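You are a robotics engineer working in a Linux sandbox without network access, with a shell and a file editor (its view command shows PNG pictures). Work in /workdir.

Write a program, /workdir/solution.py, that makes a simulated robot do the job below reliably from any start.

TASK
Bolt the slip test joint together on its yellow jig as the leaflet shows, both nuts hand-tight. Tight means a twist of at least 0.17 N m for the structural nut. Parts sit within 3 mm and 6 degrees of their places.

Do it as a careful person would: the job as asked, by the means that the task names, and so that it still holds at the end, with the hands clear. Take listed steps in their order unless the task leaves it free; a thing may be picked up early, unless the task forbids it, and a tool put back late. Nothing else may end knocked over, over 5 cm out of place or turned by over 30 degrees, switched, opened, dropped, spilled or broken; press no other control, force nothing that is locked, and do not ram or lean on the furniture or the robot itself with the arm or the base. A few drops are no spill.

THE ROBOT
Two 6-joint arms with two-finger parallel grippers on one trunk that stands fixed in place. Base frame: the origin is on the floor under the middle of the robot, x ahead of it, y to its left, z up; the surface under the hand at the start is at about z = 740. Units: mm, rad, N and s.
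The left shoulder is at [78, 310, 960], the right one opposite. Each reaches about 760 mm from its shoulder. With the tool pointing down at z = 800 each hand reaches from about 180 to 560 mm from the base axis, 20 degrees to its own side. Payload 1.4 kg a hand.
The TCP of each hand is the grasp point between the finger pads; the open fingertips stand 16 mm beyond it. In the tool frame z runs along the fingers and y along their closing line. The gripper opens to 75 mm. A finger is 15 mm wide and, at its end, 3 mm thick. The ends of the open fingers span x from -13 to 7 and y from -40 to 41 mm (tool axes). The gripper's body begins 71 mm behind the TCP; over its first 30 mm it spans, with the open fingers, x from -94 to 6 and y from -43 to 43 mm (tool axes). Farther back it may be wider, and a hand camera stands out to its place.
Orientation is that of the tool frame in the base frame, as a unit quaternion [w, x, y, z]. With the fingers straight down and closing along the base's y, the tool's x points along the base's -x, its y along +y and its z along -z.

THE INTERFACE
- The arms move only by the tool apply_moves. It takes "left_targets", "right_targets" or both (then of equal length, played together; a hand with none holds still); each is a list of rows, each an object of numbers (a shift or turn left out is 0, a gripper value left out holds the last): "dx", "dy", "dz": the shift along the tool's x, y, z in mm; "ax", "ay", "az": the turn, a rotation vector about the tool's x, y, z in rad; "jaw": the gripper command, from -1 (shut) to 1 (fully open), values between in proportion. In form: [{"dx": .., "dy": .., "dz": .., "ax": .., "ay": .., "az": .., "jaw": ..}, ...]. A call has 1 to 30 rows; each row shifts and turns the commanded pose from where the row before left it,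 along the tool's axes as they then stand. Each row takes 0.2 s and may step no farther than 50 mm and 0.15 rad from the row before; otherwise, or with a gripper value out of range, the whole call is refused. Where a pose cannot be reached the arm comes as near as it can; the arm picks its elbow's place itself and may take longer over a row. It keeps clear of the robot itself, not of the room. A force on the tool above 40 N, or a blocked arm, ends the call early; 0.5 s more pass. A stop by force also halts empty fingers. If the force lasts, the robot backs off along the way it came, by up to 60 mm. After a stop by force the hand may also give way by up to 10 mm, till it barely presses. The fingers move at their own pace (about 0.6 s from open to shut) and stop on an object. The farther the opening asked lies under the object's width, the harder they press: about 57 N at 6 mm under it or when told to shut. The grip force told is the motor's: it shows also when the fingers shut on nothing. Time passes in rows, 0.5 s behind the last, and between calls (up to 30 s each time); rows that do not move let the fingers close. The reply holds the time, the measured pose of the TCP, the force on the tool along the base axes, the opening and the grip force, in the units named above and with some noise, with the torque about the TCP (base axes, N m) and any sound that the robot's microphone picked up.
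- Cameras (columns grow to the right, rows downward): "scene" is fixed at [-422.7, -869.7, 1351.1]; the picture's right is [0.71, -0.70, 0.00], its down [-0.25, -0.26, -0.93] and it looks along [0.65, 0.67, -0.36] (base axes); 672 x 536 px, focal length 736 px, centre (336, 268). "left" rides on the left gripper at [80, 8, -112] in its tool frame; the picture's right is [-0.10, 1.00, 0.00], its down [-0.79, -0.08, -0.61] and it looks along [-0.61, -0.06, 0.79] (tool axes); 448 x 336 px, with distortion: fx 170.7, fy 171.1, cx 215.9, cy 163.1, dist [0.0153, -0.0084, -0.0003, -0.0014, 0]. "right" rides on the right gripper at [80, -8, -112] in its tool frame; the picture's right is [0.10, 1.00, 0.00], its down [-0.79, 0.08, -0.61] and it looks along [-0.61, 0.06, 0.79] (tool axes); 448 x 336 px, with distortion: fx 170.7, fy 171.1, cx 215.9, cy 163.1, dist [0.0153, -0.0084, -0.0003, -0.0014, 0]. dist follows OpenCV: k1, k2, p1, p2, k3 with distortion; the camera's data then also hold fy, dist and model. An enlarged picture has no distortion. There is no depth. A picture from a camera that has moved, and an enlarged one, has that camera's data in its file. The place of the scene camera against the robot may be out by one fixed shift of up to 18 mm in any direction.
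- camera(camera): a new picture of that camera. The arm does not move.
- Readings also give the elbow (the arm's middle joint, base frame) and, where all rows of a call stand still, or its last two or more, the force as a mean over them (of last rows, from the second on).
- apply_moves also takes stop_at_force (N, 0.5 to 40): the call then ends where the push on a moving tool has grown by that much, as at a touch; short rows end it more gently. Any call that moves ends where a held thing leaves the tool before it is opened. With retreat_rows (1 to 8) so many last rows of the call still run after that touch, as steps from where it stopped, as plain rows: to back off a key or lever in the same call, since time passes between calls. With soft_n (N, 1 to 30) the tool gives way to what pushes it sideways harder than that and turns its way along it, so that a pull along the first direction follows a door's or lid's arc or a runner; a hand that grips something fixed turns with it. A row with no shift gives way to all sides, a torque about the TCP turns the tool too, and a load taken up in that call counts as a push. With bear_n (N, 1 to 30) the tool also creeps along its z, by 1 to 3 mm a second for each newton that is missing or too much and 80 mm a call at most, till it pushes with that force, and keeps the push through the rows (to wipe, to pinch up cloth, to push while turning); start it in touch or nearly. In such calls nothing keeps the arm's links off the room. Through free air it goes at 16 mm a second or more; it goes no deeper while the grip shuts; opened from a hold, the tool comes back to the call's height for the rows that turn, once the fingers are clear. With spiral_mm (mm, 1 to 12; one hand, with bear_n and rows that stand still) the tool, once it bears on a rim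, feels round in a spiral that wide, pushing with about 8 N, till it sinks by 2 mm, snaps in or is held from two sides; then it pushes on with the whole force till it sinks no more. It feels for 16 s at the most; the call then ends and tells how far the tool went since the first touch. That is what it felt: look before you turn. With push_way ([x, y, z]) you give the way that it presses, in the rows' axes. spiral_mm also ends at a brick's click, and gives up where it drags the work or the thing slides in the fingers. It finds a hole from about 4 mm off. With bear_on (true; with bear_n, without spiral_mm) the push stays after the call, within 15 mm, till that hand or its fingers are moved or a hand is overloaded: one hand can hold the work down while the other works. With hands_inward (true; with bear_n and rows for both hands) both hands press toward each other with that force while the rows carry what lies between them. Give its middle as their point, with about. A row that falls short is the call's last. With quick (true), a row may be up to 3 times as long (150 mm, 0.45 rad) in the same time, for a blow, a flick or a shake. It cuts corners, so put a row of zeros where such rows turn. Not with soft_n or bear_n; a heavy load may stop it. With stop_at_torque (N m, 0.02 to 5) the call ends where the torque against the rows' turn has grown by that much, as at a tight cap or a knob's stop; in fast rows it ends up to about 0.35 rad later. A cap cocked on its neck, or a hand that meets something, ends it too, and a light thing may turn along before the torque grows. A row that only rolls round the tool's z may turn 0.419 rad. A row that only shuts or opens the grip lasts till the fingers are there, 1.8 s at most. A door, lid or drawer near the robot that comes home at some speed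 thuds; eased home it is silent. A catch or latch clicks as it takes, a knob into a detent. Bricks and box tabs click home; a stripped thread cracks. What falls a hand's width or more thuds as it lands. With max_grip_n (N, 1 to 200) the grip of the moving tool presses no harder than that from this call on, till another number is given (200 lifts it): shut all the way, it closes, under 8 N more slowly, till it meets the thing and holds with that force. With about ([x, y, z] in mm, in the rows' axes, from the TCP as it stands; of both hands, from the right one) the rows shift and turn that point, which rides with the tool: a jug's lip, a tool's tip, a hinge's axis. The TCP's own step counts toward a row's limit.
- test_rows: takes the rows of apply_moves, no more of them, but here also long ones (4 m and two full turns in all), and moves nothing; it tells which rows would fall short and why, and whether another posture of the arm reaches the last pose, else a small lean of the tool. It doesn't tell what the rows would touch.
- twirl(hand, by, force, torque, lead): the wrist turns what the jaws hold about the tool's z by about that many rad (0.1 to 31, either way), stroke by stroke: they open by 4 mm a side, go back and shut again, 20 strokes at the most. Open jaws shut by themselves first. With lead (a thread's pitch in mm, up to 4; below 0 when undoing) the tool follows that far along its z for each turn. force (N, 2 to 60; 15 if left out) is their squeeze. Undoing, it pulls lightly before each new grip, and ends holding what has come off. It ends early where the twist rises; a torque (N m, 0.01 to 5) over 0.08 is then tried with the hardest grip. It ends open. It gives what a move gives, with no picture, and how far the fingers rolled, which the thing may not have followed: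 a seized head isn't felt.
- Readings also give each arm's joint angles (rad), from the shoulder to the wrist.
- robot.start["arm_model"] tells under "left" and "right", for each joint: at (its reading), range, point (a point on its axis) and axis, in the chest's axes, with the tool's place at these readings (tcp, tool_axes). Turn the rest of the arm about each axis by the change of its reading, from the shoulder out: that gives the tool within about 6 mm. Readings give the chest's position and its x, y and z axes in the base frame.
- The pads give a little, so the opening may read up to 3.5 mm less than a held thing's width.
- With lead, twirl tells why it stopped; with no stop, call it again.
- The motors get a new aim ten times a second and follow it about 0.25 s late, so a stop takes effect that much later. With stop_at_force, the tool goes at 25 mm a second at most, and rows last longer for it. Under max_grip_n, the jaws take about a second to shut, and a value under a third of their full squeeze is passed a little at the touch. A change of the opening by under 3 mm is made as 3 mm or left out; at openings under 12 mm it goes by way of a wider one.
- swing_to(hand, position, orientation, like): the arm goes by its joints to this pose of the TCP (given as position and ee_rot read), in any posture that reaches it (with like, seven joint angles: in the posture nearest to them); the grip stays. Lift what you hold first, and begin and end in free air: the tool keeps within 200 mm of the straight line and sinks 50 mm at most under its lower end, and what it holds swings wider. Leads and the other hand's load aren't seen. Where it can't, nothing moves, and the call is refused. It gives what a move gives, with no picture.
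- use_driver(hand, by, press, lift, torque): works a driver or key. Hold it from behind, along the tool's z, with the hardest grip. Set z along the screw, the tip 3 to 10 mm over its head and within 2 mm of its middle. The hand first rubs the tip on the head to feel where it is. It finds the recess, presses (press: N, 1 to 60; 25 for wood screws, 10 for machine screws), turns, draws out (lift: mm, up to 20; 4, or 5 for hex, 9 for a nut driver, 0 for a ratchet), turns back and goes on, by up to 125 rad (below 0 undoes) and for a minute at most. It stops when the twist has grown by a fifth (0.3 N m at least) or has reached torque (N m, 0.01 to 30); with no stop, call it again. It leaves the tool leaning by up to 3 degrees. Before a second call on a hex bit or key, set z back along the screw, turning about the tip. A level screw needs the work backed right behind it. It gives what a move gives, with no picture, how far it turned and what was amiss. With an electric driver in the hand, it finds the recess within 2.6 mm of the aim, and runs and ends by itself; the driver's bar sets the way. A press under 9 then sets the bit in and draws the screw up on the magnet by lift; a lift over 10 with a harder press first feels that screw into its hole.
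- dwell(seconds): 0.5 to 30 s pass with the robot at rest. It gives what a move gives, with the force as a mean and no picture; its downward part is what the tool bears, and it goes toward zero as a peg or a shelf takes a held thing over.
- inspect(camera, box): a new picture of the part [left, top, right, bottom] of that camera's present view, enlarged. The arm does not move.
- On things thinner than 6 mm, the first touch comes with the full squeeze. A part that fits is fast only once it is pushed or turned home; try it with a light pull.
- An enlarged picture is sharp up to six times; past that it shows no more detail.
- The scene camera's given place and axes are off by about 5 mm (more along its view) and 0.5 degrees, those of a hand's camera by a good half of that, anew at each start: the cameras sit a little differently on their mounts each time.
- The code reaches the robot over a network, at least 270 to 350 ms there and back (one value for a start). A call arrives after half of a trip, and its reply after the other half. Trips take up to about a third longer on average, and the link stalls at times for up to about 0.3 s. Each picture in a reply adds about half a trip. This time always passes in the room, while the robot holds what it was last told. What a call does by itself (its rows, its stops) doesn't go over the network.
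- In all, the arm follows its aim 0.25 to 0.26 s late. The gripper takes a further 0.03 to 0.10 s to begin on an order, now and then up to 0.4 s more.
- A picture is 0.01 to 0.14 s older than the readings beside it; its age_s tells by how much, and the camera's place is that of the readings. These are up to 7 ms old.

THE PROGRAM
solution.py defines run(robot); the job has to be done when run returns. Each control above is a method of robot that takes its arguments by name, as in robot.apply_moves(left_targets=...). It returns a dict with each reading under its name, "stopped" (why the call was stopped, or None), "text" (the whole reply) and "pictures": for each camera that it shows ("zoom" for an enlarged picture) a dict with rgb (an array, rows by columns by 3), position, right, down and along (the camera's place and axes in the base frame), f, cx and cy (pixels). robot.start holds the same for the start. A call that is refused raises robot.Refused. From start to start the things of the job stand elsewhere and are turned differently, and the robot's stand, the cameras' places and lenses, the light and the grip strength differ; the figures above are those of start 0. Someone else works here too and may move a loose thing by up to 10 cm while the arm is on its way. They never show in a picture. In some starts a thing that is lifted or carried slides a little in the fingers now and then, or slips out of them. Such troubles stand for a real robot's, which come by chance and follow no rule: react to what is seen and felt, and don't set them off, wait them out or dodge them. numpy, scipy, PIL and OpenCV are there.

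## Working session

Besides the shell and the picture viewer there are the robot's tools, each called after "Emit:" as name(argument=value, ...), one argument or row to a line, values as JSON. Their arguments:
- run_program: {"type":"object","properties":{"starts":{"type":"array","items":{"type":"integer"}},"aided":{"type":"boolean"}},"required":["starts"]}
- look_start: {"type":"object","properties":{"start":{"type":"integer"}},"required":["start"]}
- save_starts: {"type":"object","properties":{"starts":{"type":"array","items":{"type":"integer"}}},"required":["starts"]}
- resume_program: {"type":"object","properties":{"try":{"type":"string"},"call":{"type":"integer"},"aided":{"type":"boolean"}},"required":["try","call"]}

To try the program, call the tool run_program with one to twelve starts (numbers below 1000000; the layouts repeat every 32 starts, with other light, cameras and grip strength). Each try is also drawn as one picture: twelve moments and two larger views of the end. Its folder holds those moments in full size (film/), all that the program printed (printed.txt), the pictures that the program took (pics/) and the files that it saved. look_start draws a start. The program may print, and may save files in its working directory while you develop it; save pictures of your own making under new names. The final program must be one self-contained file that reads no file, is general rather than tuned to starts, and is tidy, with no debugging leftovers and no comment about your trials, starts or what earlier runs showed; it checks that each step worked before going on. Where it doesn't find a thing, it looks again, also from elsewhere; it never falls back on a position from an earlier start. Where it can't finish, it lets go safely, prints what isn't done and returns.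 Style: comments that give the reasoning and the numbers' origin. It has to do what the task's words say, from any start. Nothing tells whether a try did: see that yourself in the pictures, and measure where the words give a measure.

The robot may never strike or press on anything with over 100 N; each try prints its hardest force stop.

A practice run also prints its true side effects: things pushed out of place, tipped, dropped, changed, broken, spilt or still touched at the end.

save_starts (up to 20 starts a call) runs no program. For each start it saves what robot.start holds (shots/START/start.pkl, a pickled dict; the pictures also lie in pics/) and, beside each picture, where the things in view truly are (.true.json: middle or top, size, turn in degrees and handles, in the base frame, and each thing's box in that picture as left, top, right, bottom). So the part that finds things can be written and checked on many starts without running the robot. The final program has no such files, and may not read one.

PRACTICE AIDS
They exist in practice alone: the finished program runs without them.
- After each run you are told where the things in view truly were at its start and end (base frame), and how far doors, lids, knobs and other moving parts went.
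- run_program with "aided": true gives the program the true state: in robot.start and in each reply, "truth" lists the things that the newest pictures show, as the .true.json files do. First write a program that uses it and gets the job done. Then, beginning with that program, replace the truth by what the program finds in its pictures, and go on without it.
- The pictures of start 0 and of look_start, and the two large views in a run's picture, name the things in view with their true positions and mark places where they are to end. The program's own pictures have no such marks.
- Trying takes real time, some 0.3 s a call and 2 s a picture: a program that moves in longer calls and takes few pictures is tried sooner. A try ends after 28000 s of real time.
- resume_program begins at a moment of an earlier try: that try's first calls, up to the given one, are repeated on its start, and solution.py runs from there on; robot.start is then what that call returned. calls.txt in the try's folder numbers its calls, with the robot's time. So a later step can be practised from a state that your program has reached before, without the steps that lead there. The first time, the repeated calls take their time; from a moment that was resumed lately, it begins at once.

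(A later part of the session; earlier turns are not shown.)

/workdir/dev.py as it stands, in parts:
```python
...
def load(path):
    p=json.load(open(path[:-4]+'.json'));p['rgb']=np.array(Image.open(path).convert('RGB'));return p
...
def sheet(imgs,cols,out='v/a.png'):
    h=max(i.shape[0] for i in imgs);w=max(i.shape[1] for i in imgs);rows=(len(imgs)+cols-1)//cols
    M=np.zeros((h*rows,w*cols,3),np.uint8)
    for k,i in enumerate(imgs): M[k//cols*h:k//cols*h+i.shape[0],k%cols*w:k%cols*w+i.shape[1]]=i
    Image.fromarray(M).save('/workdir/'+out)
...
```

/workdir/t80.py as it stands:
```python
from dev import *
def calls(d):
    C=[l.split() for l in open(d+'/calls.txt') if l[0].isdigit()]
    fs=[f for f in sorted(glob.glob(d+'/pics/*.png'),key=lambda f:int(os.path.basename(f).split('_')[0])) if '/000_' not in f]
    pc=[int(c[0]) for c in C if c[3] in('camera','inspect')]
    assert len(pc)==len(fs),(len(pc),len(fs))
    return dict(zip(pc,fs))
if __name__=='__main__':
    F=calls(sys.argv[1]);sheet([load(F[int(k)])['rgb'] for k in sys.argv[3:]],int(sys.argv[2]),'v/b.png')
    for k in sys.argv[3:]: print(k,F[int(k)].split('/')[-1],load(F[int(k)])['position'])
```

Emit:
run_program(
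  starts=[1028,1029,1030,1031,1032,1033,1034,1035,1036,1037,1038,1039],
)

```text
start 1028: the program ran to its end; ended at 1415 s after 702 calls; force stops 0; side effects: none; picture: runs/029_start1028/film.png
truly, at the start (base frame, mm): cover plate middle [431.0, 284.0, 761.0], turned -89.0 degrees; cover plate middle [511.0, 285.0, 761.0], turned -89.0 degrees; pull plate middle [591.0, 287.0, 763.0], turned 91.0 degrees; pull plate middle [671.0, 289.0, 763.0], turned -89.0 degrees; structural bolt middle [664.0, -72.0, 768.0], turned 146.0 degrees; hardened washer middle [470.0, -185.0, 760.0], turned -90.0 degrees; hardened washer middle [540.0, -185.0, 760.0], turned -90.0 degrees; structural bolt middle [644.0, -331.0, 776.0], turned 167.0 degrees; hardened washer middle [470.0, -255.0, 760.0], turned -90.0 degrees; hardened washer middle [540.0, -255.0, 760.0], turned -90.0 degrees; structural nut middle [490.0, -325.0, 754.0], turned -90.0 degrees; structural nut middle [550.0, -323.0, 754.0], turned 91.0 degrees; plate board middle [551.0, 286.0, 749.0], turned -89.0 degrees; slip joint jig middle [550.0, 0.0, 762.0], turned -90.0 degrees; blue t-shirt middle [611.0, -484.0, 790.0], its own corners (two of the hem, then the upper outer ends) [[653.0, -388.0, 746.0], [635.0, -418.0, 745.0], [571.0, -387.0, 774.0], [585.0, -389.0, 748.0]], the middle of its top edge [590.0, -540.0, 825.0], 12% lying open; laundry tub middle [605.0, -488.0, 780.0], turned -90.0 degrees
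truly, at the end (base frame, mm): cover plate middle [549.0, 1.0, 789.0], turned -90.0 degrees; cover plate middle [550.0, 1.0, 773.0], turned -91.0 degrees; pull plate middle [550.0, 62.0, 781.0], turned 90.0 degrees; pull plate middle [550.0, -63.0, 781.0], turned -90.0 degrees; structural bolt middle [550.0, -30.0, 784.0], turned 145.0 degrees; hardened washer middle [550.0, 30.0, 794.0], turned -121.0 degrees; structural bolt middle [550.0, 30.0, 784.0], turned -154.0 degrees; hardened washer middle [550.0, -30.0, 794.0], turned -39.0 degrees; structural nut middle [550.0, -30.0, 803.0], turned -63.0 degrees; structural nut middle [550.0, 30.0, 803.0], turned 136.0 degrees; yellow duster middle [503.0, 535.0, 756.0], its own corners [[500.0, 508.0, 740.0], [565.0, 472.0, 757.0], [562.0, 596.0, 711.0], [425.0, 555.0, 741.0]], 24% lying open; blue t-shirt middle [611.0, -484.0, 790.0], its own corners (two of the hem, then the upper outer ends) [[653.0, -388.0, 746.0], [635.0, -418.0, 745.0], [571.0, -387.0, 774.0], [585.0, -389.0, 748.0]], the middle of its top edge [590.0, -540.0, 825.0], 12% lying open; laundry tub middle [605.0, -488.0, 780.0], turned -90.0 degrees; plate board middle [551.0, 286.0, 749.0], turned -89.0 degrees; bolt board middle [560.0, -255.0, 750.0], turned -90.0 degrees

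start 1029: the program ran to its end; ended at 1319 s after 643 calls; force stops 0; side effects: none; picture: runs/029_start1029/film.png
truly, at the start (base frame, mm): cover plate middle [427.0, 280.0, 761.0], turned -92.0 degrees; cover plate middle [507.0, 277.0, 761.0], turned -92.0 degrees; pull plate middle [587.0, 274.0, 763.0], turned 88.0 degrees; pull plate middle [667.0, 272.0, 763.0], turned -92.0 degrees; structural bolt middle [784.0, -279.0, 768.0], turned 150.0 degrees; hardened washer middle [461.0, -192.0, 760.0], turned -87.0 degrees; hardened washer middle [531.0, -189.0, 760.0], turned -87.0 degrees; structural bolt middle [649.0, -61.0, 768.0], turned 162.0 degrees; hardened washer middle [464.0, -262.0, 760.0], turned -87.0 degrees; hardened washer middle [534.0, -259.0, 760.0], turned -87.0 degrees; structural nut middle [488.0, -331.0, 754.0], turned -87.0 degrees; structural nut middle [578.0, -327.0, 754.0], turned -87.0 degrees; slip joint jig middle [550.0, 0.0, 762.0], turned -90.0 degrees; plate board middle [547.0, 276.0, 749.0], turned -92.0 degrees; blue t-shirt middle [611.0, -484.0, 790.0], its own corners (two of the hem, then the upper outer ends) [[653.0, -388.0, 746.0], [635.0, -418.0, 745.0], [571.0, -387.0, 774.0], [585.0, -389.0, 748.0]], the middle of its top edge [590.0, -540.0, 825.0], 12% lying open; laundry tub middle [605.0, -488.0, 780.0], turned -90.0 degrees
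truly, at the end (base frame, mm): cover plate middle [549.0, 0.0, 789.0], turned -90.0 degrees; cover plate middle [551.0, 1.0, 773.0], turned -91.0 degrees; pull plate middle [550.0, 62.0, 781.0], turned 90.0 degrees; pull plate middle [550.0, -61.0, 781.0], turned -90.0 degrees; structural bolt middle [550.0, -30.0, 784.0], turned -155.0 degrees; hardened washer middle [551.0, 30.0, 794.0], turned -123.0 degrees; structural bolt middle [550.0, 30.0, 784.0], turned 148.0 degrees; hardened washer middle [550.0, -30.0, 794.0], turned -18.0 degrees; structural nut middle [550.0, -30.0, 803.0], turned -4.0 degrees; structural nut middle [550.0, 30.0, 803.0], turned 8.0 degrees; yellow duster middle [503.0, 535.0, 756.0], its own corners [[500.0, 508.0, 740.0], [565.0, 472.0, 757.0], [562.0, 596.0, 711.0], [425.0, 555.0, 741.0]], 24% lying open; blue t-shirt middle [611.0, -484.0, 790.0], its own corners (two of the hem, then the upper outer ends) [[653.0, -388.0, 746.0], [635.0, -418.0, 745.0], [571.0, -387.0, 774.0], [585.0, -389.0, 748.0]], the middle of its top edge [590.0, -540.0, 825.0], 12% lying open; laundry tub middle [605.0, -488.0, 780.0], turned -90.0 degrees; plate board middle [547.0, 276.0, 749.0], turned -92.0 degrees; bolt board middle [557.0, -256.0, 750.0], turned -87.0 degrees

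start 1030: the program ran to its end; ended at 1216 s after 610 calls; force stops 0; side effects: none; picture: runs/029_start1030/film.png
truly, at the start (base frame, mm): cover plate middle [429.0, 144.0, 761.0], turned -84.0 degrees; cover plate middle [509.0, 153.0, 761.0], turned -84.0 degrees; pull plate middle [588.0, 162.0, 763.0], turned 96.0 degrees; pull plate middle [668.0, 171.0, 763.0], turned -84.0 degrees; structural bolt middle [649.0, -361.0, 776.0], turned -167.0 degrees; hardened washer middle [465.0, -287.0, 760.0], turned -86.0 degrees; hardened washer middle [535.0, -282.0, 760.0], turned -86.0 degrees; structural bolt middle [411.0, -407.0, 768.0], turned -164.0 degrees; hardened washer middle [470.0, -357.0, 760.0], turned -86.0 degrees; hardened washer middle [540.0, -352.0, 760.0], turned -86.0 degrees; structural nut middle [495.0, -425.0, 754.0], turned -86.0 degrees; structural nut middle [584.0, -419.0, 754.0], turned -86.0 degrees; plate board middle [549.0, 157.0, 749.0], turned -84.0 degrees; slip joint jig middle [550.0, -100.0, 762.0], turned -90.0 degrees; bolt board middle [560.0, -350.0, 750.0], turned -86.0 degrees; yellow duster middle [503.0, 435.0, 756.0], its own corners [[500.0, 408.0, 740.0], [565.0, 372.0, 757.0], [562.0, 496.0, 711.0], [425.0, 455.0, 741.0]], 24% lying open
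truly, at the end (base frame, mm): cover plate middle [550.0, -101.0, 773.0], turned -91.0 degrees; cover plate middle [550.0, -99.0, 789.0], turned -90.0 degrees; pull plate middle [549.0, -38.0, 781.0], turned 90.0 degrees; pull plate middle [550.0, -163.0, 781.0], turned -90.0 degrees; structural bolt middle [550.0, -130.0, 784.0], turned -155.0 degrees; structural bolt middle [550.0, -70.0, 784.0], turned -94.0 degrees; hardened washer middle [550.0, -130.0, 794.0], turned -55.0 degrees; hardened washer middle [550.0, -70.0, 794.0], turned -37.0 degrees; structural nut middle [550.0, -70.0, 803.0], turned -57.0 degrees; structural nut middle [550.0, -130.0, 803.0], turned -68.0 degrees; yellow duster middle [503.0, 435.0, 756.0], its own corners [[500.0, 408.0, 740.0], [565.0, 372.0, 757.0], [562.0, 496.0, 711.0], [425.0, 455.0, 741.0]], 24% lying open; bolt board middle [560.0, -350.0, 750.0], turned -86.0 degrees; blue t-shirt middle [611.0, -584.0, 790.0], its own corners (two of the hem, then the upper outer ends) [[653.0, -488.0, 746.0], [635.0, -518.0, 745.0], [571.0, -487.0, 774.0], [585.0, -489.0, 748.0]], the middle of its top edge [590.0, -640.0, 825.0], 12% lying open; laundry tub middle [605.0, -588.0, 780.0], turned -90.0 degrees

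start 1031: the program ran to its end; ended at 1330 s after 652 calls; force stops 0; side effects: none; picture: runs/029_start1031/film.png
truly, at the start (base frame, mm): cover plate middle [428.0, 291.0, 761.0], turned -94.0 degrees; cover plate middle [507.0, 285.0, 761.0], turned -94.0 degrees; pull plate middle [587.0, 279.0, 763.0], turned 86.0 degrees; pull plate middle [667.0, 272.0, 763.0], turned -94.0 degrees; structural bolt middle [634.0, 150.0, 768.0], turned 120.0 degrees; hardened washer middle [470.0, -185.0, 760.0], turned -90.0 degrees; hardened washer middle [540.0, -185.0, 760.0], turned -90.0 degrees; structural bolt middle [389.0, -301.0, 768.0], turned 31.0 degrees; hardened washer middle [470.0, -255.0, 760.0], turned -90.0 degrees; hardened washer middle [540.0, -255.0, 760.0], turned -90.0 degrees; structural nut middle [490.0, -325.0, 754.0], turned -90.0 degrees; structural nut middle [580.0, -325.0, 754.0], turned -90.0 degrees; yellow duster middle [503.0, 535.0, 756.0], its own corners [[500.0, 508.0, 740.0], [565.0, 472.0, 757.0], [562.0, 596.0, 711.0], [425.0, 555.0, 741.0]], 24% lying open; blue t-shirt middle [611.0, -484.0, 790.0], its own corners (two of the hem, then the upper outer ends) [[653.0, -388.0, 746.0], [635.0, -418.0, 745.0], [571.0, -387.0, 774.0], [585.0, -389.0, 748.0]], the middle of its top edge [590.0, -540.0, 825.0], 12% lying open; laundry tub middle [605.0, -488.0, 780.0], turned -90.0 degrees; bolt board middle [560.0, -255.0, 750.0], turned -90.0 degrees
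truly, at the end (base frame, mm): cover plate middle [550.0, 0.0, 789.0], turned 90.0 degrees; cover plate middle [550.0, 0.0, 773.0], turned 90.0 degrees; pull plate middle [550.0, 63.0, 781.0], turned 90.0 degrees; pull plate middle [550.0, -62.0, 781.0], turned -90.0 degrees; structural bolt middle [550.0, 30.0, 784.0], turned 86.0 degrees; hardened washer middle [550.0, 30.0, 794.0], turned -39.0 degrees; structural bolt middle [550.0, -30.0, 784.0], turned -35.0 degrees; hardened washer middle [549.0, -30.0, 794.0], turned -21.0 degrees; structural nut middle [550.0, -30.0, 803.0], turned -60.0 degrees; structural nut middle [550.0, 30.0, 803.0], turned -45.0 degrees; yellow duster middle [503.0, 535.0, 756.0], its own corners [[500.0, 508.0, 740.0], [565.0, 472.0, 757.0], [562.0, 596.0, 711.0], [425.0, 555.0, 741.0]], 24% lying open; blue t-shirt middle [611.0, -484.0, 790.0], its own corners (two of the hem, then the upper outer ends) [[653.0, -388.0, 746.0], [635.0, -418.0, 745.0], [571.0, -387.0, 774.0], [585.0, -389.0, 748.0]], the middle of its top edge [590.0, -540.0, 825.0], 12% lying open; laundry tub middle [605.0, -488.0, 780.0], turned -90.0 degrees; plate board middle [547.0, 282.0, 749.0], turned -94.0 degrees; bolt board middle [560.0, -255.0, 750.0], turned -90.0 degrees

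start 1032: the program ran to its end; ended at 1275 s after 601 calls; force stops 0; side effects: none; picture: runs/029_start1032/film.png
truly, at the start (base frame, mm): cover plate middle [427.0, 319.0, 761.0], turned -97.0 degrees; cover plate middle [507.0, 308.0, 761.0], turned -97.0 degrees; pull plate middle [586.0, 298.0, 763.0], turned 83.0 degrees; pull plate middle [665.0, 288.0, 763.0], turned -97.0 degrees; structural bolt middle [726.0, -264.0, 768.0], turned -69.0 degrees; hardened washer middle [465.0, -135.0, 760.0], turned -88.0 degrees; hardened washer middle [535.0, -133.0, 760.0], turned -88.0 degrees; structural bolt middle [369.0, -160.0, 768.0], turned -127.0 degrees; hardened washer middle [467.0, -205.0, 760.0], turned -88.0 degrees; hardened washer middle [537.0, -202.0, 760.0], turned -88.0 degrees; structural nut middle [524.0, -277.0, 754.0], turned -118.0 degrees; structural nut middle [580.0, -271.0, 754.0], turned -88.0 degrees; blue t-shirt middle [611.0, -434.0, 790.0], its own corners (two of the hem, then the upper outer ends) [[653.0, -338.0, 746.0], [635.0, -368.0, 745.0], [571.0, -337.0, 774.0], [585.0, -339.0, 748.0]], the middle of its top edge [590.0, -490.0, 825.0], 12% lying open; slip joint jig middle [550.0, 50.0, 762.0], turned -90.0 degrees; laundry tub middle [605.0, -438.0, 780.0], turned -90.0 degrees; plate board middle [546.0, 303.0, 749.0], turned -97.0 degrees
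truly, at the end (base frame, mm): cover plate middle [551.0, 50.0, 789.0], turned 90.0 degrees; cover plate middle [551.0, 50.0, 773.0], turned 90.0 degrees; pull plate middle [550.0, 113.0, 781.0], turned 90.0 degrees; pull plate middle [550.0, -12.0, 781.0], turned -90.0 degrees; structural bolt middle [550.0, 20.0, 784.0], turned -35.0 degrees; hardened washer middle [550.0, 80.0, 794.0], turned -38.0 degrees; structural bolt middle [550.0, 80.0, 784.0], turned -94.0 degrees; hardened washer middle [550.0, 20.0, 794.0], turned -119.0 degrees; structural nut middle [550.0, 20.0, 803.0], turned -57.0 degrees; structural nut middle [550.0, 80.0, 803.0], turned -50.0 degrees; yellow duster middle [503.0, 585.0, 756.0], its own corners [[500.0, 558.0, 740.0], [565.0, 522.0, 757.0], [562.0, 646.0, 711.0], [425.0, 605.0, 741.0]], 24% lying open; blue t-shirt middle [611.0, -434.0, 790.0], its own corners (two of the hem, then the upper outer ends) [[653.0, -338.0, 746.0], [635.0, -368.0, 745.0], [571.0, -337.0, 774.0], [585.0, -339.0, 748.0]], the middle of its top edge [590.0, -490.0, 825.0], 12% lying open; plate board middle [546.0, 303.0, 749.0], turned -97.0 degrees; laundry tub middle [605.0, -438.0, 780.0], turned -90.0 degrees

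start 1033: the program ran to its end; ended at 1261 s after 617 calls; force stops 0; side effects: none; picture: runs/029_start1033/film.png
truly, at the start (base frame, mm): cover plate middle [429.0, 233.0, 761.0], turned -85.0 degrees; cover plate middle [509.0, 240.0, 761.0], turned -85.0 degrees; pull plate middle [589.0, 246.0, 763.0], turned 95.0 degrees; pull plate middle [668.0, 253.0, 763.0], turned -85.0 degrees; structural bolt middle [386.0, -224.0, 768.0], turned 49.0 degrees; hardened washer middle [470.0, -185.0, 760.0], turned -90.0 degrees; hardened washer middle [540.0, -185.0, 760.0], turned -90.0 degrees; structural bolt middle [641.0, -179.0, 776.0], turned 69.0 degrees; hardened washer middle [470.0, -255.0, 760.0], turned -90.0 degrees; hardened washer middle [540.0, -255.0, 760.0], turned -90.0 degrees; structural nut middle [490.0, -325.0, 754.0], turned -90.0 degrees; structural nut middle [572.0, -334.0, 754.0], turned -95.0 degrees; yellow duster middle [503.0, 535.0, 756.0], its own corners [[500.0, 508.0, 740.0], [565.0, 472.0, 757.0], [562.0, 596.0, 711.0], [425.0, 555.0, 741.0]], 24% lying open; blue t-shirt middle [611.0, -484.0, 790.0], its own corners (two of the hem, then the upper outer ends) [[653.0, -388.0, 746.0], [635.0, -418.0, 745.0], [571.0, -387.0, 774.0], [585.0, -389.0, 748.0]], the middle of its top edge [590.0, -540.0, 825.0], 12% lying open; laundry tub middle [605.0, -488.0, 780.0], turned -90.0 degrees; plate board middle [549.0, 243.0, 749.0], turned -85.0 degrees
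truly, at the end (base frame, mm): cover plate middle [550.0, 1.0, 789.0], turned -90.0 degrees; cover plate middle [549.0, 0.0, 773.0], turned -91.0 degrees; pull plate middle [550.0, 62.0, 781.0], turned 90.0 degrees; pull plate middle [550.0, -62.0, 781.0], turned -90.0 degrees; structural bolt middle [550.0, -30.0, 784.0], turned 145.0 degrees; hardened washer middle [550.0, 30.0, 794.0], turned -39.0 degrees; structural bolt middle [550.0, 30.0, 784.0], turned 86.0 degrees; hardened washer middle [550.0, -30.0, 794.0], turned -21.0 degrees; structural nut middle [550.0, 30.0, 803.0], turned 0.0 degrees; structural nut middle [550.0, -30.0, 803.0], turned 2.0 degrees; yellow duster middle [503.0, 535.0, 756.0], its own corners [[500.0, 508.0, 740.0], [565.0, 472.0, 757.0], [562.0, 596.0, 711.0], [425.0, 555.0, 741.0]], 24% lying open; blue t-shirt middle [611.0, -484.0, 790.0], its own corners (two of the hem, then the upper outer ends) [[653.0, -388.0, 746.0], [635.0, -418.0, 745.0], [571.0, -387.0, 774.0], [585.0, -389.0, 748.0]], the middle of its top edge [590.0, -540.0, 825.0], 12% lying open; laundry tub middle [605.0, -488.0, 780.0], turned -90.0 degrees; plate board middle [549.0, 243.0, 749.0], turned -85.0 degrees; bolt board middle [560.0, -255.0, 750.0], turned -90.0 degrees

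start 1034: the program ran to its end; ended at 1455 s after 707 calls; force stops 0; side effects: none; picture: runs/029_start1034/film.png
truly, at the start (base frame, mm): cover plate middle [426.0, 322.0, 761.0], turned -100.0 degrees; cover plate middle [505.0, 307.0, 761.0], turned -100.0 degrees; pull plate middle [584.0, 293.0, 763.0], turned 80.0 degrees; pull plate middle [663.0, 279.0, 763.0], turned -100.0 degrees; structural bolt middle [751.0, -278.0, 768.0], turned 169.0 degrees; hardened washer middle [481.0, -195.0, 760.0], turned -90.0 degrees; hardened washer middle [551.0, -195.0, 760.0], turned -90.0 degrees; structural bolt middle [665.0, -204.0, 776.0], turned 10.0 degrees; hardened washer middle [481.0, -265.0, 760.0], turned -90.0 degrees; hardened washer middle [551.0, -265.0, 760.0], turned -90.0 degrees; structural nut middle [507.0, -317.0, 754.0], turned -35.0 degrees; structural nut middle [592.0, -334.0, 754.0], turned -90.0 degrees; slip joint jig middle [550.0, 0.0, 762.0], turned -90.0 degrees; plate board middle [545.0, 300.0, 749.0], turned -100.0 degrees; blue t-shirt middle [611.0, -484.0, 790.0], its own corners (two of the hem, then the upper outer ends) [[653.0, -388.0, 746.0], [635.0, -418.0, 745.0], [571.0, -387.0, 774.0], [585.0, -389.0, 748.0]], the middle of its top edge [590.0, -540.0, 825.0], 12% lying open; laundry tub middle [605.0, -488.0, 780.0], turned -90.0 degrees
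truly, at the end (base frame, mm): cover plate middle [550.0, 1.0, 789.0], turned 90.0 degrees; cover plate middle [550.0, 1.0, 773.0], turned 89.0 degrees; pull plate middle [550.0, 63.0, 781.0], turned 89.0 degrees; pull plate middle [549.0, -62.0, 781.0], turned -90.0 degrees; structural bolt middle [550.0, -30.0, 784.0], turned -155.0 degrees; hardened washer middle [550.0, 31.0, 794.0], turned -71.0 degrees; structural bolt middle [550.0, 30.0, 784.0], turned 27.0 degrees; hardened washer middle [550.0, -30.0, 794.0], turned -82.0 degrees; structural nut middle [550.0, 30.0, 803.0], turned 2.0 degrees; structural nut middle [550.0, -30.0, 803.0], turned 4.0 degrees; yellow duster middle [503.0, 535.0, 756.0], its own corners [[500.0, 508.0, 740.0], [565.0, 472.0, 757.0], [562.0, 596.0, 711.0], [425.0, 555.0, 741.0]], 24% lying open; blue t-shirt middle [611.0, -484.0, 790.0], its own corners (two of the hem, then the upper outer ends) [[653.0, -388.0, 746.0], [635.0, -418.0, 745.0], [571.0, -387.0, 774.0], [585.0, -389.0, 748.0]], the middle of its top edge [590.0, -540.0, 825.0], 12% lying open; plate board middle [544.0, 300.0, 749.0], turned -100.0 degrees; laundry tub middle [605.0, -488.0, 780.0], turned -90.0 degrees; bolt board middle [571.0, -264.0, 750.0], turned -90.0 degrees

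start 1035: the program ran to its end; ended at 1276 s after 594 calls; force stops 0; side effects: none; picture: runs/029_start1035/film.png
truly, at the start (base frame, mm): cover plate middle [429.0, 292.0, 761.0], turned -96.0 degrees; cover plate middle [508.0, 284.0, 761.0], turned -96.0 degrees; pull plate middle [588.0, 276.0, 763.0], turned 84.0 degrees; pull plate middle [667.0, 267.0, 763.0], turned -96.0 degrees; structural bolt middle [659.0, -67.0, 768.0], turned 10.0 degrees; hardened washer middle [477.0, -189.0, 760.0], turned -87.0 degrees; hardened washer middle [547.0, -185.0, 760.0], turned -87.0 degrees; structural bolt middle [409.0, -305.0, 768.0], turned 163.0 degrees; hardened washer middle [480.0, -259.0, 760.0], turned -87.0 degrees; hardened washer middle [550.0, -255.0, 760.0], turned -87.0 degrees; structural nut middle [504.0, -328.0, 754.0], turned -87.0 degrees; structural nut middle [579.0, -312.0, 754.0], turned -46.0 degrees; slip joint jig middle [550.0, 0.0, 762.0], turned -90.0 degrees; plate board middle [548.0, 280.0, 749.0], turned -96.0 degrees; blue t-shirt middle [611.0, -484.0, 790.0], its own corners (two of the hem, then the upper outer ends) [[653.0, -388.0, 746.0], [635.0, -418.0, 745.0], [571.0, -387.0, 774.0], [585.0, -389.0, 748.0]], the middle of its top edge [590.0, -540.0, 825.0], 12% lying open; laundry tub middle [605.0, -488.0, 780.0], turned -90.0 degrees
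truly, at the end (base frame, mm): cover plate middle [550.0, 1.0, 789.0], turned 90.0 degrees; cover plate middle [551.0, 1.0, 773.0], turned 90.0 degrees; pull plate middle [550.0, 63.0, 781.0], turned 90.0 degrees; pull plate middle [550.0, -61.0, 781.0], turned -90.0 degrees; structural bolt middle [550.0, -30.0, 784.0], turned 25.0 degrees; hardened washer middle [550.0, 30.0, 794.0], turned -109.0 degrees; structural bolt middle [550.0, 30.0, 784.0], turned 146.0 degrees; hardened washer middle [550.0, -30.0, 794.0], turned -97.0 degrees; structural nut middle [550.0, -30.0, 803.0], turned 5.0 degrees; structural nut middle [550.0, 30.0, 803.0], turned 0.0 degrees; blue t-shirt middle [611.0, -484.0, 790.0], its own corners (two of the hem, then the upper outer ends) [[653.0, -388.0, 746.0], [635.0, -418.0, 745.0], [571.0, -387.0, 774.0], [585.0, -389.0, 748.0]], the middle of its top edge [590.0, -540.0, 825.0], 12% lying open; laundry tub middle [605.0, -488.0, 780.0], turned -90.0 degrees; plate board middle [548.0, 280.0, 749.0], turned -96.0 degrees; bolt board middle [570.0, -254.0, 750.0], turned -87.0 degrees

start 1036: the program ran to its end; ended at 1257 s after 614 calls; force stops 0; side effects: none; picture: runs/029_start1036/film.png
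truly, at the start (base frame, mm): cover plate middle [440.0, 318.0, 761.0], turned -90.0 degrees; cover plate middle [520.0, 318.0, 761.0], turned -90.0 degrees; pull plate middle [600.0, 318.0, 763.0], turned 90.0 degrees; pull plate middle [680.0, 318.0, 763.0], turned -90.0 degrees; structural bolt middle [396.0, -277.0, 768.0], turned -112.0 degrees; hardened washer middle [481.0, -127.0, 760.0], turned -90.0 degrees; hardened washer middle [551.0, -127.0, 760.0], turned -90.0 degrees; structural bolt middle [416.0, -207.0, 768.0], turned 27.0 degrees; hardened washer middle [480.0, -197.0, 760.0], turned -90.0 degrees; hardened washer middle [550.0, -197.0, 760.0], turned -90.0 degrees; structural nut middle [500.0, -267.0, 754.0], turned -90.0 degrees; structural nut middle [590.0, -267.0, 754.0], turned -90.0 degrees; plate board middle [560.0, 318.0, 749.0], turned -90.0 degrees; slip joint jig middle [550.0, 50.0, 762.0], turned -90.0 degrees; blue t-shirt middle [611.0, -434.0, 790.0], its own corners (two of the hem, then the upper outer ends) [[653.0, -338.0, 746.0], [635.0, -368.0, 745.0], [571.0, -337.0, 774.0], [585.0, -339.0, 748.0]], the middle of its top edge [590.0, -490.0, 825.0], 12% lying open; laundry tub middle [605.0, -438.0, 780.0], turned -90.0 degrees
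truly, at the end (base frame, mm): cover plate middle [550.0, 51.0, 789.0], turned 90.0 degrees; cover plate middle [549.0, 51.0, 773.0], turned 90.0 degrees; pull plate middle [550.0, 113.0, 781.0], turned 90.0 degrees; pull plate middle [550.0, -11.0, 781.0], turned -90.0 degrees; structural bolt middle [550.0, 20.0, 784.0], turned -35.0 degrees; hardened washer middle [550.0, 80.0, 794.0], turned -74.0 degrees; structural bolt middle [550.0, 80.0, 784.0], turned 26.0 degrees; hardened washer middle [550.0, 20.0, 794.0], turned -113.0 degrees; structural nut middle [550.0, 20.0, 803.0], turned -61.0 degrees; structural nut middle [550.0, 80.0, 803.0], turned -41.0 degrees; yellow duster middle [503.0, 585.0, 756.0], its own corners [[500.0, 558.0, 740.0], [565.0, 522.0, 757.0], [562.0, 646.0, 711.0], [425.0, 605.0, 741.0]], 24% lying open; blue t-shirt middle [611.0, -434.0, 790.0], its own corners (two of the hem, then the upper outer ends) [[653.0, -338.0, 746.0], [635.0, -368.0, 745.0], [571.0, -337.0, 774.0], [585.0, -339.0, 748.0]], the middle of its top edge [590.0, -490.0, 825.0], 12% lying open; plate board middle [560.0, 318.0, 749.0], turned -90.0 degrees; laundry tub middle [605.0, -438.0, 780.0], turned -90.0 degrees

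start 1037: the program ran to its end; ended at 1270 s after 623 calls; force stops 0; side effects: none; picture: runs/029_start1037/film.png
truly, at the start (base frame, mm): cover plate middle [426.0, 242.0, 761.0], turned -90.0 degrees; cover plate middle [506.0, 243.0, 761.0], turned -90.0 degrees; pull plate middle [586.0, 244.0, 763.0], turned 90.0 degrees; pull plate middle [666.0, 244.0, 763.0], turned -90.0 degrees; structural bolt middle [376.0, -303.0, 768.0], turned 156.0 degrees; hardened washer middle [480.0, -182.0, 760.0], turned -92.0 degrees; hardened washer middle [550.0, -184.0, 760.0], turned -92.0 degrees; structural bolt middle [629.0, -309.0, 776.0], turned 91.0 degrees; hardened washer middle [478.0, -252.0, 760.0], turned -92.0 degrees; hardened washer middle [548.0, -254.0, 760.0], turned -92.0 degrees; structural nut middle [514.0, -311.0, 754.0], turned -20.0 degrees; structural nut middle [562.0, -319.0, 754.0], turned 18.0 degrees; yellow duster middle [503.0, 535.0, 756.0], its own corners [[500.0, 508.0, 740.0], [565.0, 472.0, 757.0], [562.0, 596.0, 711.0], [425.0, 555.0, 741.0]], 24% lying open; blue t-shirt middle [611.0, -484.0, 790.0], its own corners (two of the hem, then the upper outer ends) [[653.0, -388.0, 746.0], [635.0, -418.0, 745.0], [571.0, -387.0, 774.0], [585.0, -389.0, 748.0]], the middle of its top edge [590.0, -540.0, 825.0], 12% lying open; laundry tub middle [605.0, -488.0, 780.0], turned -90.0 degrees; plate board middle [546.0, 243.0, 749.0], turned -90.0 degrees
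truly, at the end (base frame, mm): cover plate middle [549.0, 0.0, 773.0], turned -90.0 degrees; cover plate middle [550.0, 1.0, 789.0], turned -90.0 degrees; pull plate middle [550.0, 63.0, 781.0], turned 90.0 degrees; pull plate middle [550.0, -62.0, 781.0], turned -90.0 degrees; structural bolt middle [550.0, -30.0, 784.0], turned -95.0 degrees; hardened washer middle [550.0, 30.0, 794.0], turned -38.0 degrees; structural bolt middle [550.0, 30.0, 784.0], turned 146.0 degrees; hardened washer middle [550.0, -30.0, 794.0], turned -22.0 degrees; structural nut middle [550.0, -30.0, 803.0], turned 5.0 degrees; structural nut middle [550.0, 30.0, 803.0], turned 66.0 degrees; yellow duster middle [503.0, 535.0, 756.0], its own corners [[500.0, 508.0, 740.0], [565.0, 472.0, 757.0], [562.0, 596.0, 711.0], [425.0, 555.0, 741.0]], 24% lying open; blue t-shirt middle [611.0, -484.0, 790.0], its own corners (two of the hem, then the upper outer ends) [[653.0, -388.0, 746.0], [635.0, -418.0, 745.0], [571.0, -387.0, 774.0], [585.0, -389.0, 748.0]], the middle of its top edge [590.0, -540.0, 825.0], 12% lying open; laundry tub middle [605.0, -488.0, 780.0], turned -90.0 degrees; plate board middle [546.0, 243.0, 749.0], turned -90.0 degrees; bolt board middle [568.0, -255.0, 750.0], turned -92.0 degrees; wooden case middle [459.0, -435.0, 594.0], turned -90.0 degrees

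start 1038: the program ran to its end; ended at 1329 s after 647 calls; force stops 0; side effects: none; picture: runs/029_start1038/film.png
truly, at the start (base frame, mm): cover plate middle [430.0, 269.0, 761.0], turned -91.0 degrees; cover plate middle [510.0, 267.0, 761.0], turned -91.0 degrees; pull plate middle [590.0, 266.0, 763.0], turned 89.0 degrees; pull plate middle [670.0, 264.0, 763.0], turned -91.0 degrees; structural bolt middle [658.0, -91.0, 768.0], turned 103.0 degrees; hardened washer middle [470.0, -185.0, 760.0], turned -90.0 degrees; hardened washer middle [540.0, -185.0, 760.0], turned -90.0 degrees; structural bolt middle [403.0, -347.0, 768.0], turned -98.0 degrees; hardened washer middle [470.0, -255.0, 760.0], turned -90.0 degrees; hardened washer middle [540.0, -255.0, 760.0], turned -90.0 degrees; structural nut middle [490.0, -325.0, 754.0], turned -90.0 degrees; structural nut middle [544.0, -313.0, 754.0], turned 1.0 degrees; plate board middle [550.0, 267.0, 749.0], turned -91.0 degrees; slip joint jig middle [550.0, 0.0, 762.0], turned -90.0 degrees; blue t-shirt middle [611.0, -484.0, 790.0], its own corners (two of the hem, then the upper outer ends) [[653.0, -388.0, 746.0], [635.0, -418.0, 745.0], [571.0, -387.0, 774.0], [585.0, -389.0, 748.0]], the middle of its top edge [590.0, -540.0, 825.0], 12% lying open; laundry tub middle [605.0, -488.0, 780.0], turned -90.0 degrees
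truly, at the end (base frame, mm): cover plate middle [550.0, 1.0, 773.0], turned -90.0 degrees; cover plate middle [551.0, 0.0, 789.0], turned -90.0 degrees; pull plate middle [550.0, 62.0, 781.0], turned 90.0 degrees; pull plate middle [550.0, -61.0, 781.0], turned -90.0 degrees; structural bolt middle [550.0, -30.0, 784.0], turned 85.0 degrees; hardened washer middle [550.0, 30.0, 794.0], turned -39.0 degrees; structural bolt middle [550.0, 30.0, 784.0], turned -94.0 degrees; hardened washer middle [550.0, -30.0, 794.0], turned -20.0 degrees; structural nut middle [550.0, -30.0, 803.0], turned 5.0 degrees; structural nut middle [550.0, 30.0, 803.0], turned 62.0 degrees; yellow duster middle [503.0, 535.0, 756.0], its own corners [[500.0, 508.0, 740.0], [565.0, 472.0, 757.0], [562.0, 596.0, 711.0], [425.0, 555.0, 741.0]], 24% lying open; blue t-shirt middle [611.0, -484.0, 790.0], its own corners (two of the hem, then the upper outer ends) [[653.0, -388.0, 746.0], [635.0, -418.0, 745.0], [571.0, -387.0, 774.0], [585.0, -389.0, 748.0]], the middle of its top edge [590.0, -540.0, 825.0], 12% lying open; laundry tub middle [605.0, -488.0, 780.0], turned -90.0 degrees; plate board middle [550.0, 267.0, 749.0], turned -91.0 degrees; bolt board middle [560.0, -255.0, 750.0], turned -90.0 degrees

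start 1039: the program ran to its end; ended at 1306 s after 635 calls; force stops 0; side effects: none; picture: runs/029_start1039/film.png
truly, at the start (base frame, mm): cover plate middle [425.0, 197.0, 761.0], turned -91.0 degrees; cover plate middle [505.0, 196.0, 761.0], turned -91.0 degrees; pull plate middle [585.0, 194.0, 763.0], turned 89.0 degrees; pull plate middle [665.0, 192.0, 763.0], turned -91.0 degrees; structural bolt middle [403.0, -443.0, 768.0], turned -81.0 degrees; hardened washer middle [462.0, -230.0, 760.0], turned -89.0 degrees; hardened washer middle [532.0, -229.0, 760.0], turned -89.0 degrees; structural bolt middle [657.0, -117.0, 768.0], turned 171.0 degrees; hardened washer middle [463.0, -300.0, 760.0], turned -89.0 degrees; hardened washer middle [533.0, -299.0, 760.0], turned -89.0 degrees; structural nut middle [527.0, -376.0, 754.0], turned -91.0 degrees; structural nut middle [574.0, -369.0, 754.0], turned -89.0 degrees; yellow duster middle [503.0, 485.0, 756.0], its own corners [[500.0, 458.0, 740.0], [565.0, 422.0, 757.0], [562.0, 546.0, 711.0], [425.0, 505.0, 741.0]], 24% lying open; bolt board middle [553.0, -299.0, 750.0], turned -89.0 degrees; blue t-shirt middle [611.0, -534.0, 790.0], its own corners (two of the hem, then the upper outer ends) [[653.0, -438.0, 746.0], [635.0, -468.0, 745.0], [571.0, -437.0, 774.0], [585.0, -439.0, 748.0]], the middle of its top edge [590.0, -590.0, 825.0], 12% lying open; laundry tub middle [605.0, -538.0, 780.0], turned -90.0 degrees
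truly, at the end (base frame, mm): cover plate middle [550.0, -51.0, 773.0], turned -91.0 degrees; cover plate middle [551.0, -51.0, 789.0], turned -90.0 degrees; pull plate middle [550.0, 11.0, 781.0], turned 90.0 degrees; pull plate middle [550.0, -112.0, 781.0], turned -90.0 degrees; structural bolt middle [550.0, -20.0, 784.0], turned 26.0 degrees; structural bolt middle [550.0, -80.0, 784.0], turned 145.0 degrees; hardened washer middle [550.0, -80.0, 794.0], turned -85.0 degrees; hardened washer middle [551.0, -20.0, 794.0], turned -82.0 degrees; structural nut middle [550.0, -80.0, 803.0], turned -67.0 degrees; structural nut middle [550.0, -20.0, 803.0], turned -54.0 degrees; yellow duster middle [503.0, 485.0, 756.0], its own corners [[500.0, 458.0, 740.0], [565.0, 422.0, 757.0], [562.0, 546.0, 711.0], [425.0, 505.0, 741.0]], 24% lying open; bolt board middle [553.0, -299.0, 750.0], turned -89.0 degrees; blue t-shirt middle [611.0, -534.0, 790.0], its own corners (two of the hem, then the upper outer ends) [[653.0, -438.0, 746.0], [635.0, -468.0, 745.0], [571.0, -437.0, 774.0], [585.0, -439.0, 748.0]], the middle of its top edge [590.0, -590.0, 825.0], 12% lying open; laundry tub middle [605.0, -538.0, 780.0], turned -90.0 degrees
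```

```bash
cd /workdir; cmp solution.py final_v9.py && cmp solution.py runs/029_start1039/solution.py && cat runs/029_start*/printed.txt | wc -c; python - <<'E'
from t80 import *
ims=[]
for d in sorted(glob.glob('runs/029_start*')):
    F=calls(d);J={k:json.load(open(f[:-4]+'.json')) for k,f in F.items()};hits=[]
    for k,j in J.items():
        w=J.get(k-1)
        if w and 'dist' in w and 'dist' not in j and abs(j['f']/w['f']-2.24)<.02 and abs(j['cx']-(w['cx']-116)*2.24)<4 and abs(j['cy']-(w['cy']-1)*2.24)<6: hits.append(k)
    print(d[-4:],hits)
    ims.append(cv2.resize(load(F[max(F)])['rgb'],(300,224)))
sheet(ims,4,'v/a.png')
E
```

```text
0
1028 [6, 11, 18, 23]
1029 [6, 11, 18, 23]
1030 [6, 11, 18, 23]
1031 [6, 11, 16, 23, 28]
1032 [6, 11, 18, 23]
1033 [6, 11, 18, 23]
1034 [6, 11, 18, 23, 186, 200]
1035 [6, 11, 18, 23, 181]
1036 [6, 15, 20, 228]
1037 [6, 11, 18, 23]
1038 [6, 11, 18, 23, 265]
1039 [6, 11, 18, 23]
```

View /workdir/v/a.png

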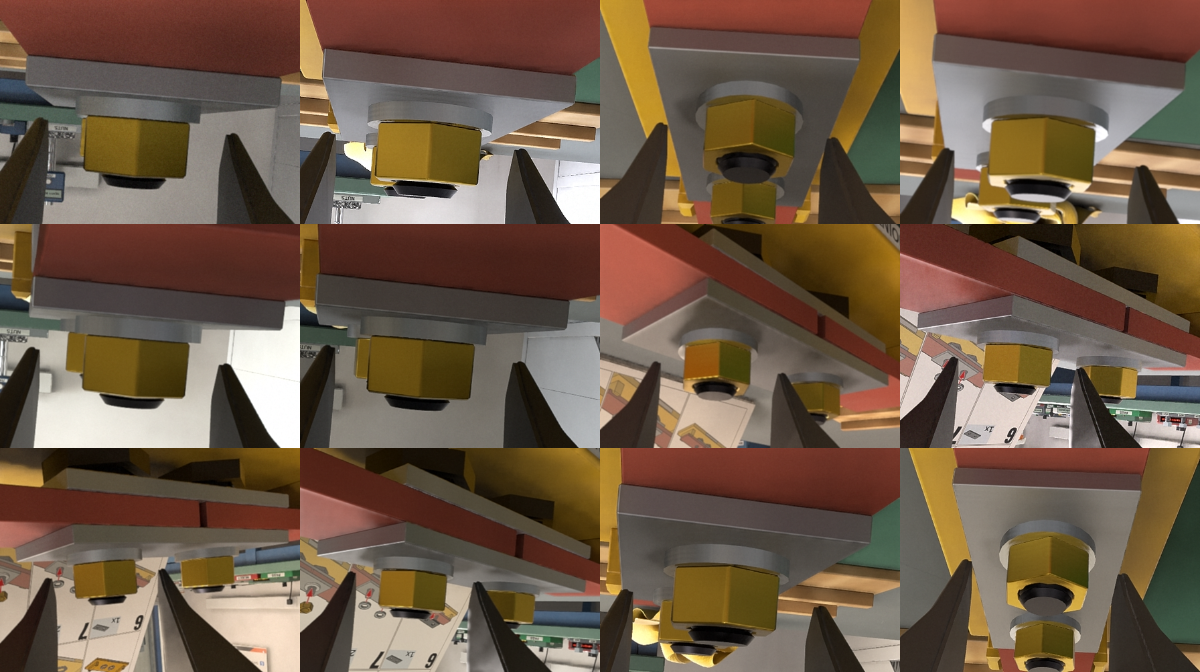

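```bash
cd /workdir && python - <<'E'
from t80 import *
ims=[]
for s,k in ((1034,186),(1034,200),(1035,181),(1036,228),(1038,265)):
    F=calls(f'runs/029_start{s}');ks=[j for j in F if j<=k][-6:];print(s,ks)
    ims+=[cv2.resize(load(F[j])['rgb'],(280,208)) for j in ks if j!=k-1]
sheet(ims,5,'v/b.png')
E
```

```text
1034 [173, 175, 177, 180, 185, 186]
1034 [188, 189, 191, 193, 199, 200]
1035 [171, 173, 175, 178, 180, 181]
1036 [215, 217, 219, 222, 227, 228]
1038 [256, 257, 259, 260, 264, 265]
```

View /workdir/v/b.png

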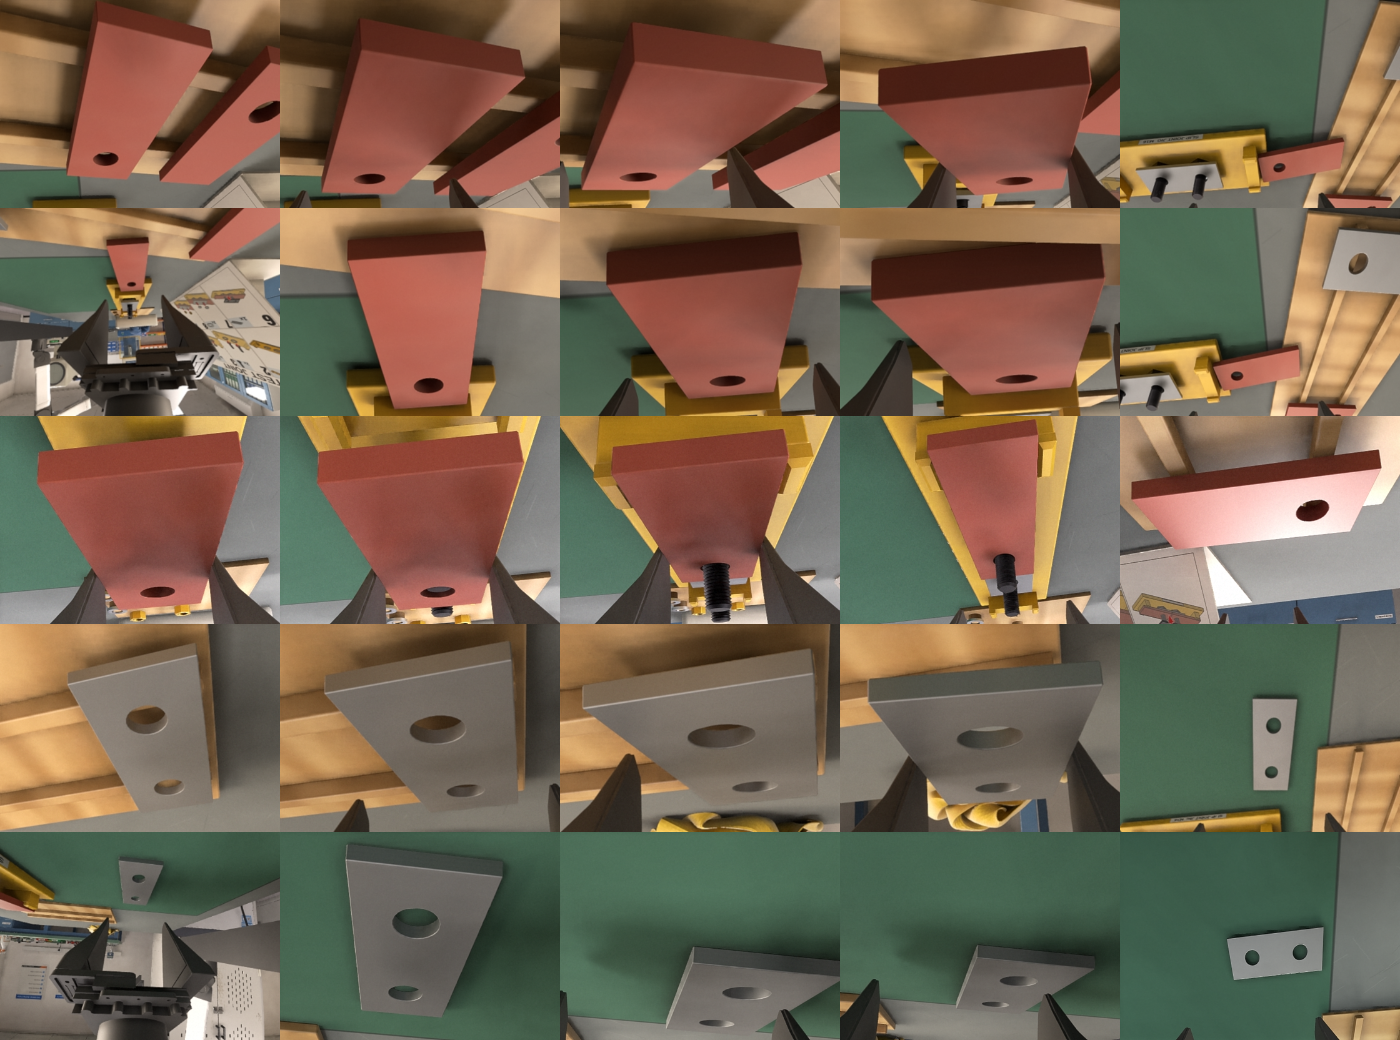

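```bash
cd /workdir && cmp solution.py final_v9.py && echo same && ls runs | tail -15
```

```text
same
026_start1025
026_start1026
026_start1027
029_start1028
029_start1029
029_start1030
029_start1031
029_start1032
029_start1033
029_start1034
029_start1035
029_start1036
029_start1037
029_start1038
029_start1039
```

```bash
cd /workdir/runs && ls 029_start1034 && echo ---1034 && sed -n '172,215p' 029_start1034/calls.txt | cut -c1-220
```

```text
calls.txt
film
film.png
pics
printed.txt
solution.py
---1034
172 346.5 s camera
173 347.2 s inspect
174 350.3 s apply_moves
175 350.7 s inspect
176 353.3 s apply_moves
177 353.6 s inspect
178 357.1 s apply_moves
179 359.6 s apply_moves
180 359.9 s inspect
181 364.3 s apply_moves
182 365.3 s apply_moves
183 366.6 s apply_moves
184 371.8 s apply_moves
185 372.2 s camera
186 372.8 s inspect
187 380.2 s apply_moves
188 380.5 s camera
189 381.2 s inspect
190 385.2 s apply_moves
191 385.5 s inspect
192 387.8 s apply_moves
193 388.1 s inspect
194 391.1 s apply_moves
195 393.9 s apply_moves
196 395.0 s apply_moves
197 396.2 s apply_moves
198 401.4 s apply_moves
199 401.8 s camera
200 402.5 s inspect
201 410.8 s apply_moves
202 411.1 s camera
203 411.8 s inspect
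204 415.8 s apply_moves
205 416.1 s inspect
206 418.7 s apply_moves
207 419.1 s inspect
208 422.0 s apply_moves
209 424.6 s apply_moves
210 425.0 s inspect
211 429.1 s apply_moves
212 429.4 s camera
213 430.1 s inspect
214 432.8 s apply_moves
215 433.2 s inspect
```

```bash
cd /workdir/runs && echo ---1036 && sed -n '214,240p' 029_start1036/calls.txt | cut -c1-220; echo ---1038 && sed -n '232,280p' 029_start1038/calls.txt | cut -c1-220
```

```text
---1036
214 419.7 s camera
215 420.4 s inspect
216 423.7 s apply_moves
217 424.0 s inspect
218 426.2 s apply_moves
219 426.5 s inspect
220 429.3 s apply_moves
221 431.7 s apply_moves
222 432.0 s inspect
223 438.5 s apply_moves
224 439.5 s apply_moves
225 440.7 s apply_moves
226 443.2 s apply_moves
227 443.5 s camera
228 444.1 s inspect
229 450.9 s apply_moves
230 451.1 s camera
231 451.8 s inspect
232 454.8 s apply_moves
233 455.0 s inspect
234 457.3 s apply_moves
235 457.6 s inspect
236 460.4 s apply_moves
237 462.8 s apply_moves
238 463.1 s inspect
239 468.8 s apply_moves
240 469.1 s camera
---1038
232 440.0 s apply_moves
233 442.7 s apply_moves
234 443.1 s inspect
235 452.4 s apply_moves
236 458.0 s apply_moves
237 458.3 s camera
238 459.1 s inspect
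239 461.8 s apply_moves
240 462.2 s inspect
241 464.4 s apply_moves
242 464.7 s inspect
243 467.3 s apply_moves
244 469.8 s apply_moves
245 470.2 s inspect
246 474.1 s apply_moves
247 474.4 s camera
248 477.1 s apply_moves
249 477.4 s inspect
250 479.3 s apply_moves
251 480.5 s apply_moves
252 483.1 s apply_moves
253 483.4 s inspect
254 491.0 s apply_moves
255 498.3 s apply_moves
256 498.6 s camera
257 499.2 s inspect
258 502.5 s apply_moves
259 502.8 s inspect
260 504.6 s inspect
261 508.5 s apply_moves
262 515.6 s apply_moves
263 519.9 s apply_moves
264 520.2 s camera
265 520.9 s inspect
266 529.9 s apply_moves
267 537.1 s apply_moves
268 538.3 s apply_moves
269 538.7 s camera
270 539.3 s inspect
271 542.2 s apply_moves
272 542.5 s inspect
273 545.3 s apply_moves
274 545.6 s inspect
275 548.8 s apply_moves
276 551.3 s apply_moves
277 551.6 s inspect
278 555.9 s apply_moves
279 556.3 s camera
280 556.9 s inspect
```

```bash
cd /workdir/runs && for d in 029_start10*; do echo "$d calls=$(wc -l < $d/calls.txt) pics=$(ls $d/pics/*.png | wc -l) printed=$(wc -c < $d/printed.txt) notes=$(grep -ciE 'left the|leaves|slip|thud|force' $d/calls.txt)"; done
```

```text
029_start1028 calls=702 pics=237 printed=0 notes=0
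029_start1029 calls=643 pics=230 printed=0 notes=0
029_start1030 calls=610 pics=215 printed=0 notes=0
029_start1031 calls=652 pics=233 printed=0 notes=0
029_start1032 calls=601 pics=213 printed=0 notes=0
029_start1033 calls=617 pics=214 printed=0 notes=0
029_start1034 calls=707 pics=251 printed=0 notes=0
029_start1035 calls=594 pics=217 printed=0 notes=0
029_start1036 calls=614 pics=217 printed=0 notes=0
029_start1037 calls=623 pics=222 printed=0 notes=0
029_start1038 calls=647 pics=236 printed=0 notes=0
029_start1039 calls=635 pics=236 printed=0 notes=0
```

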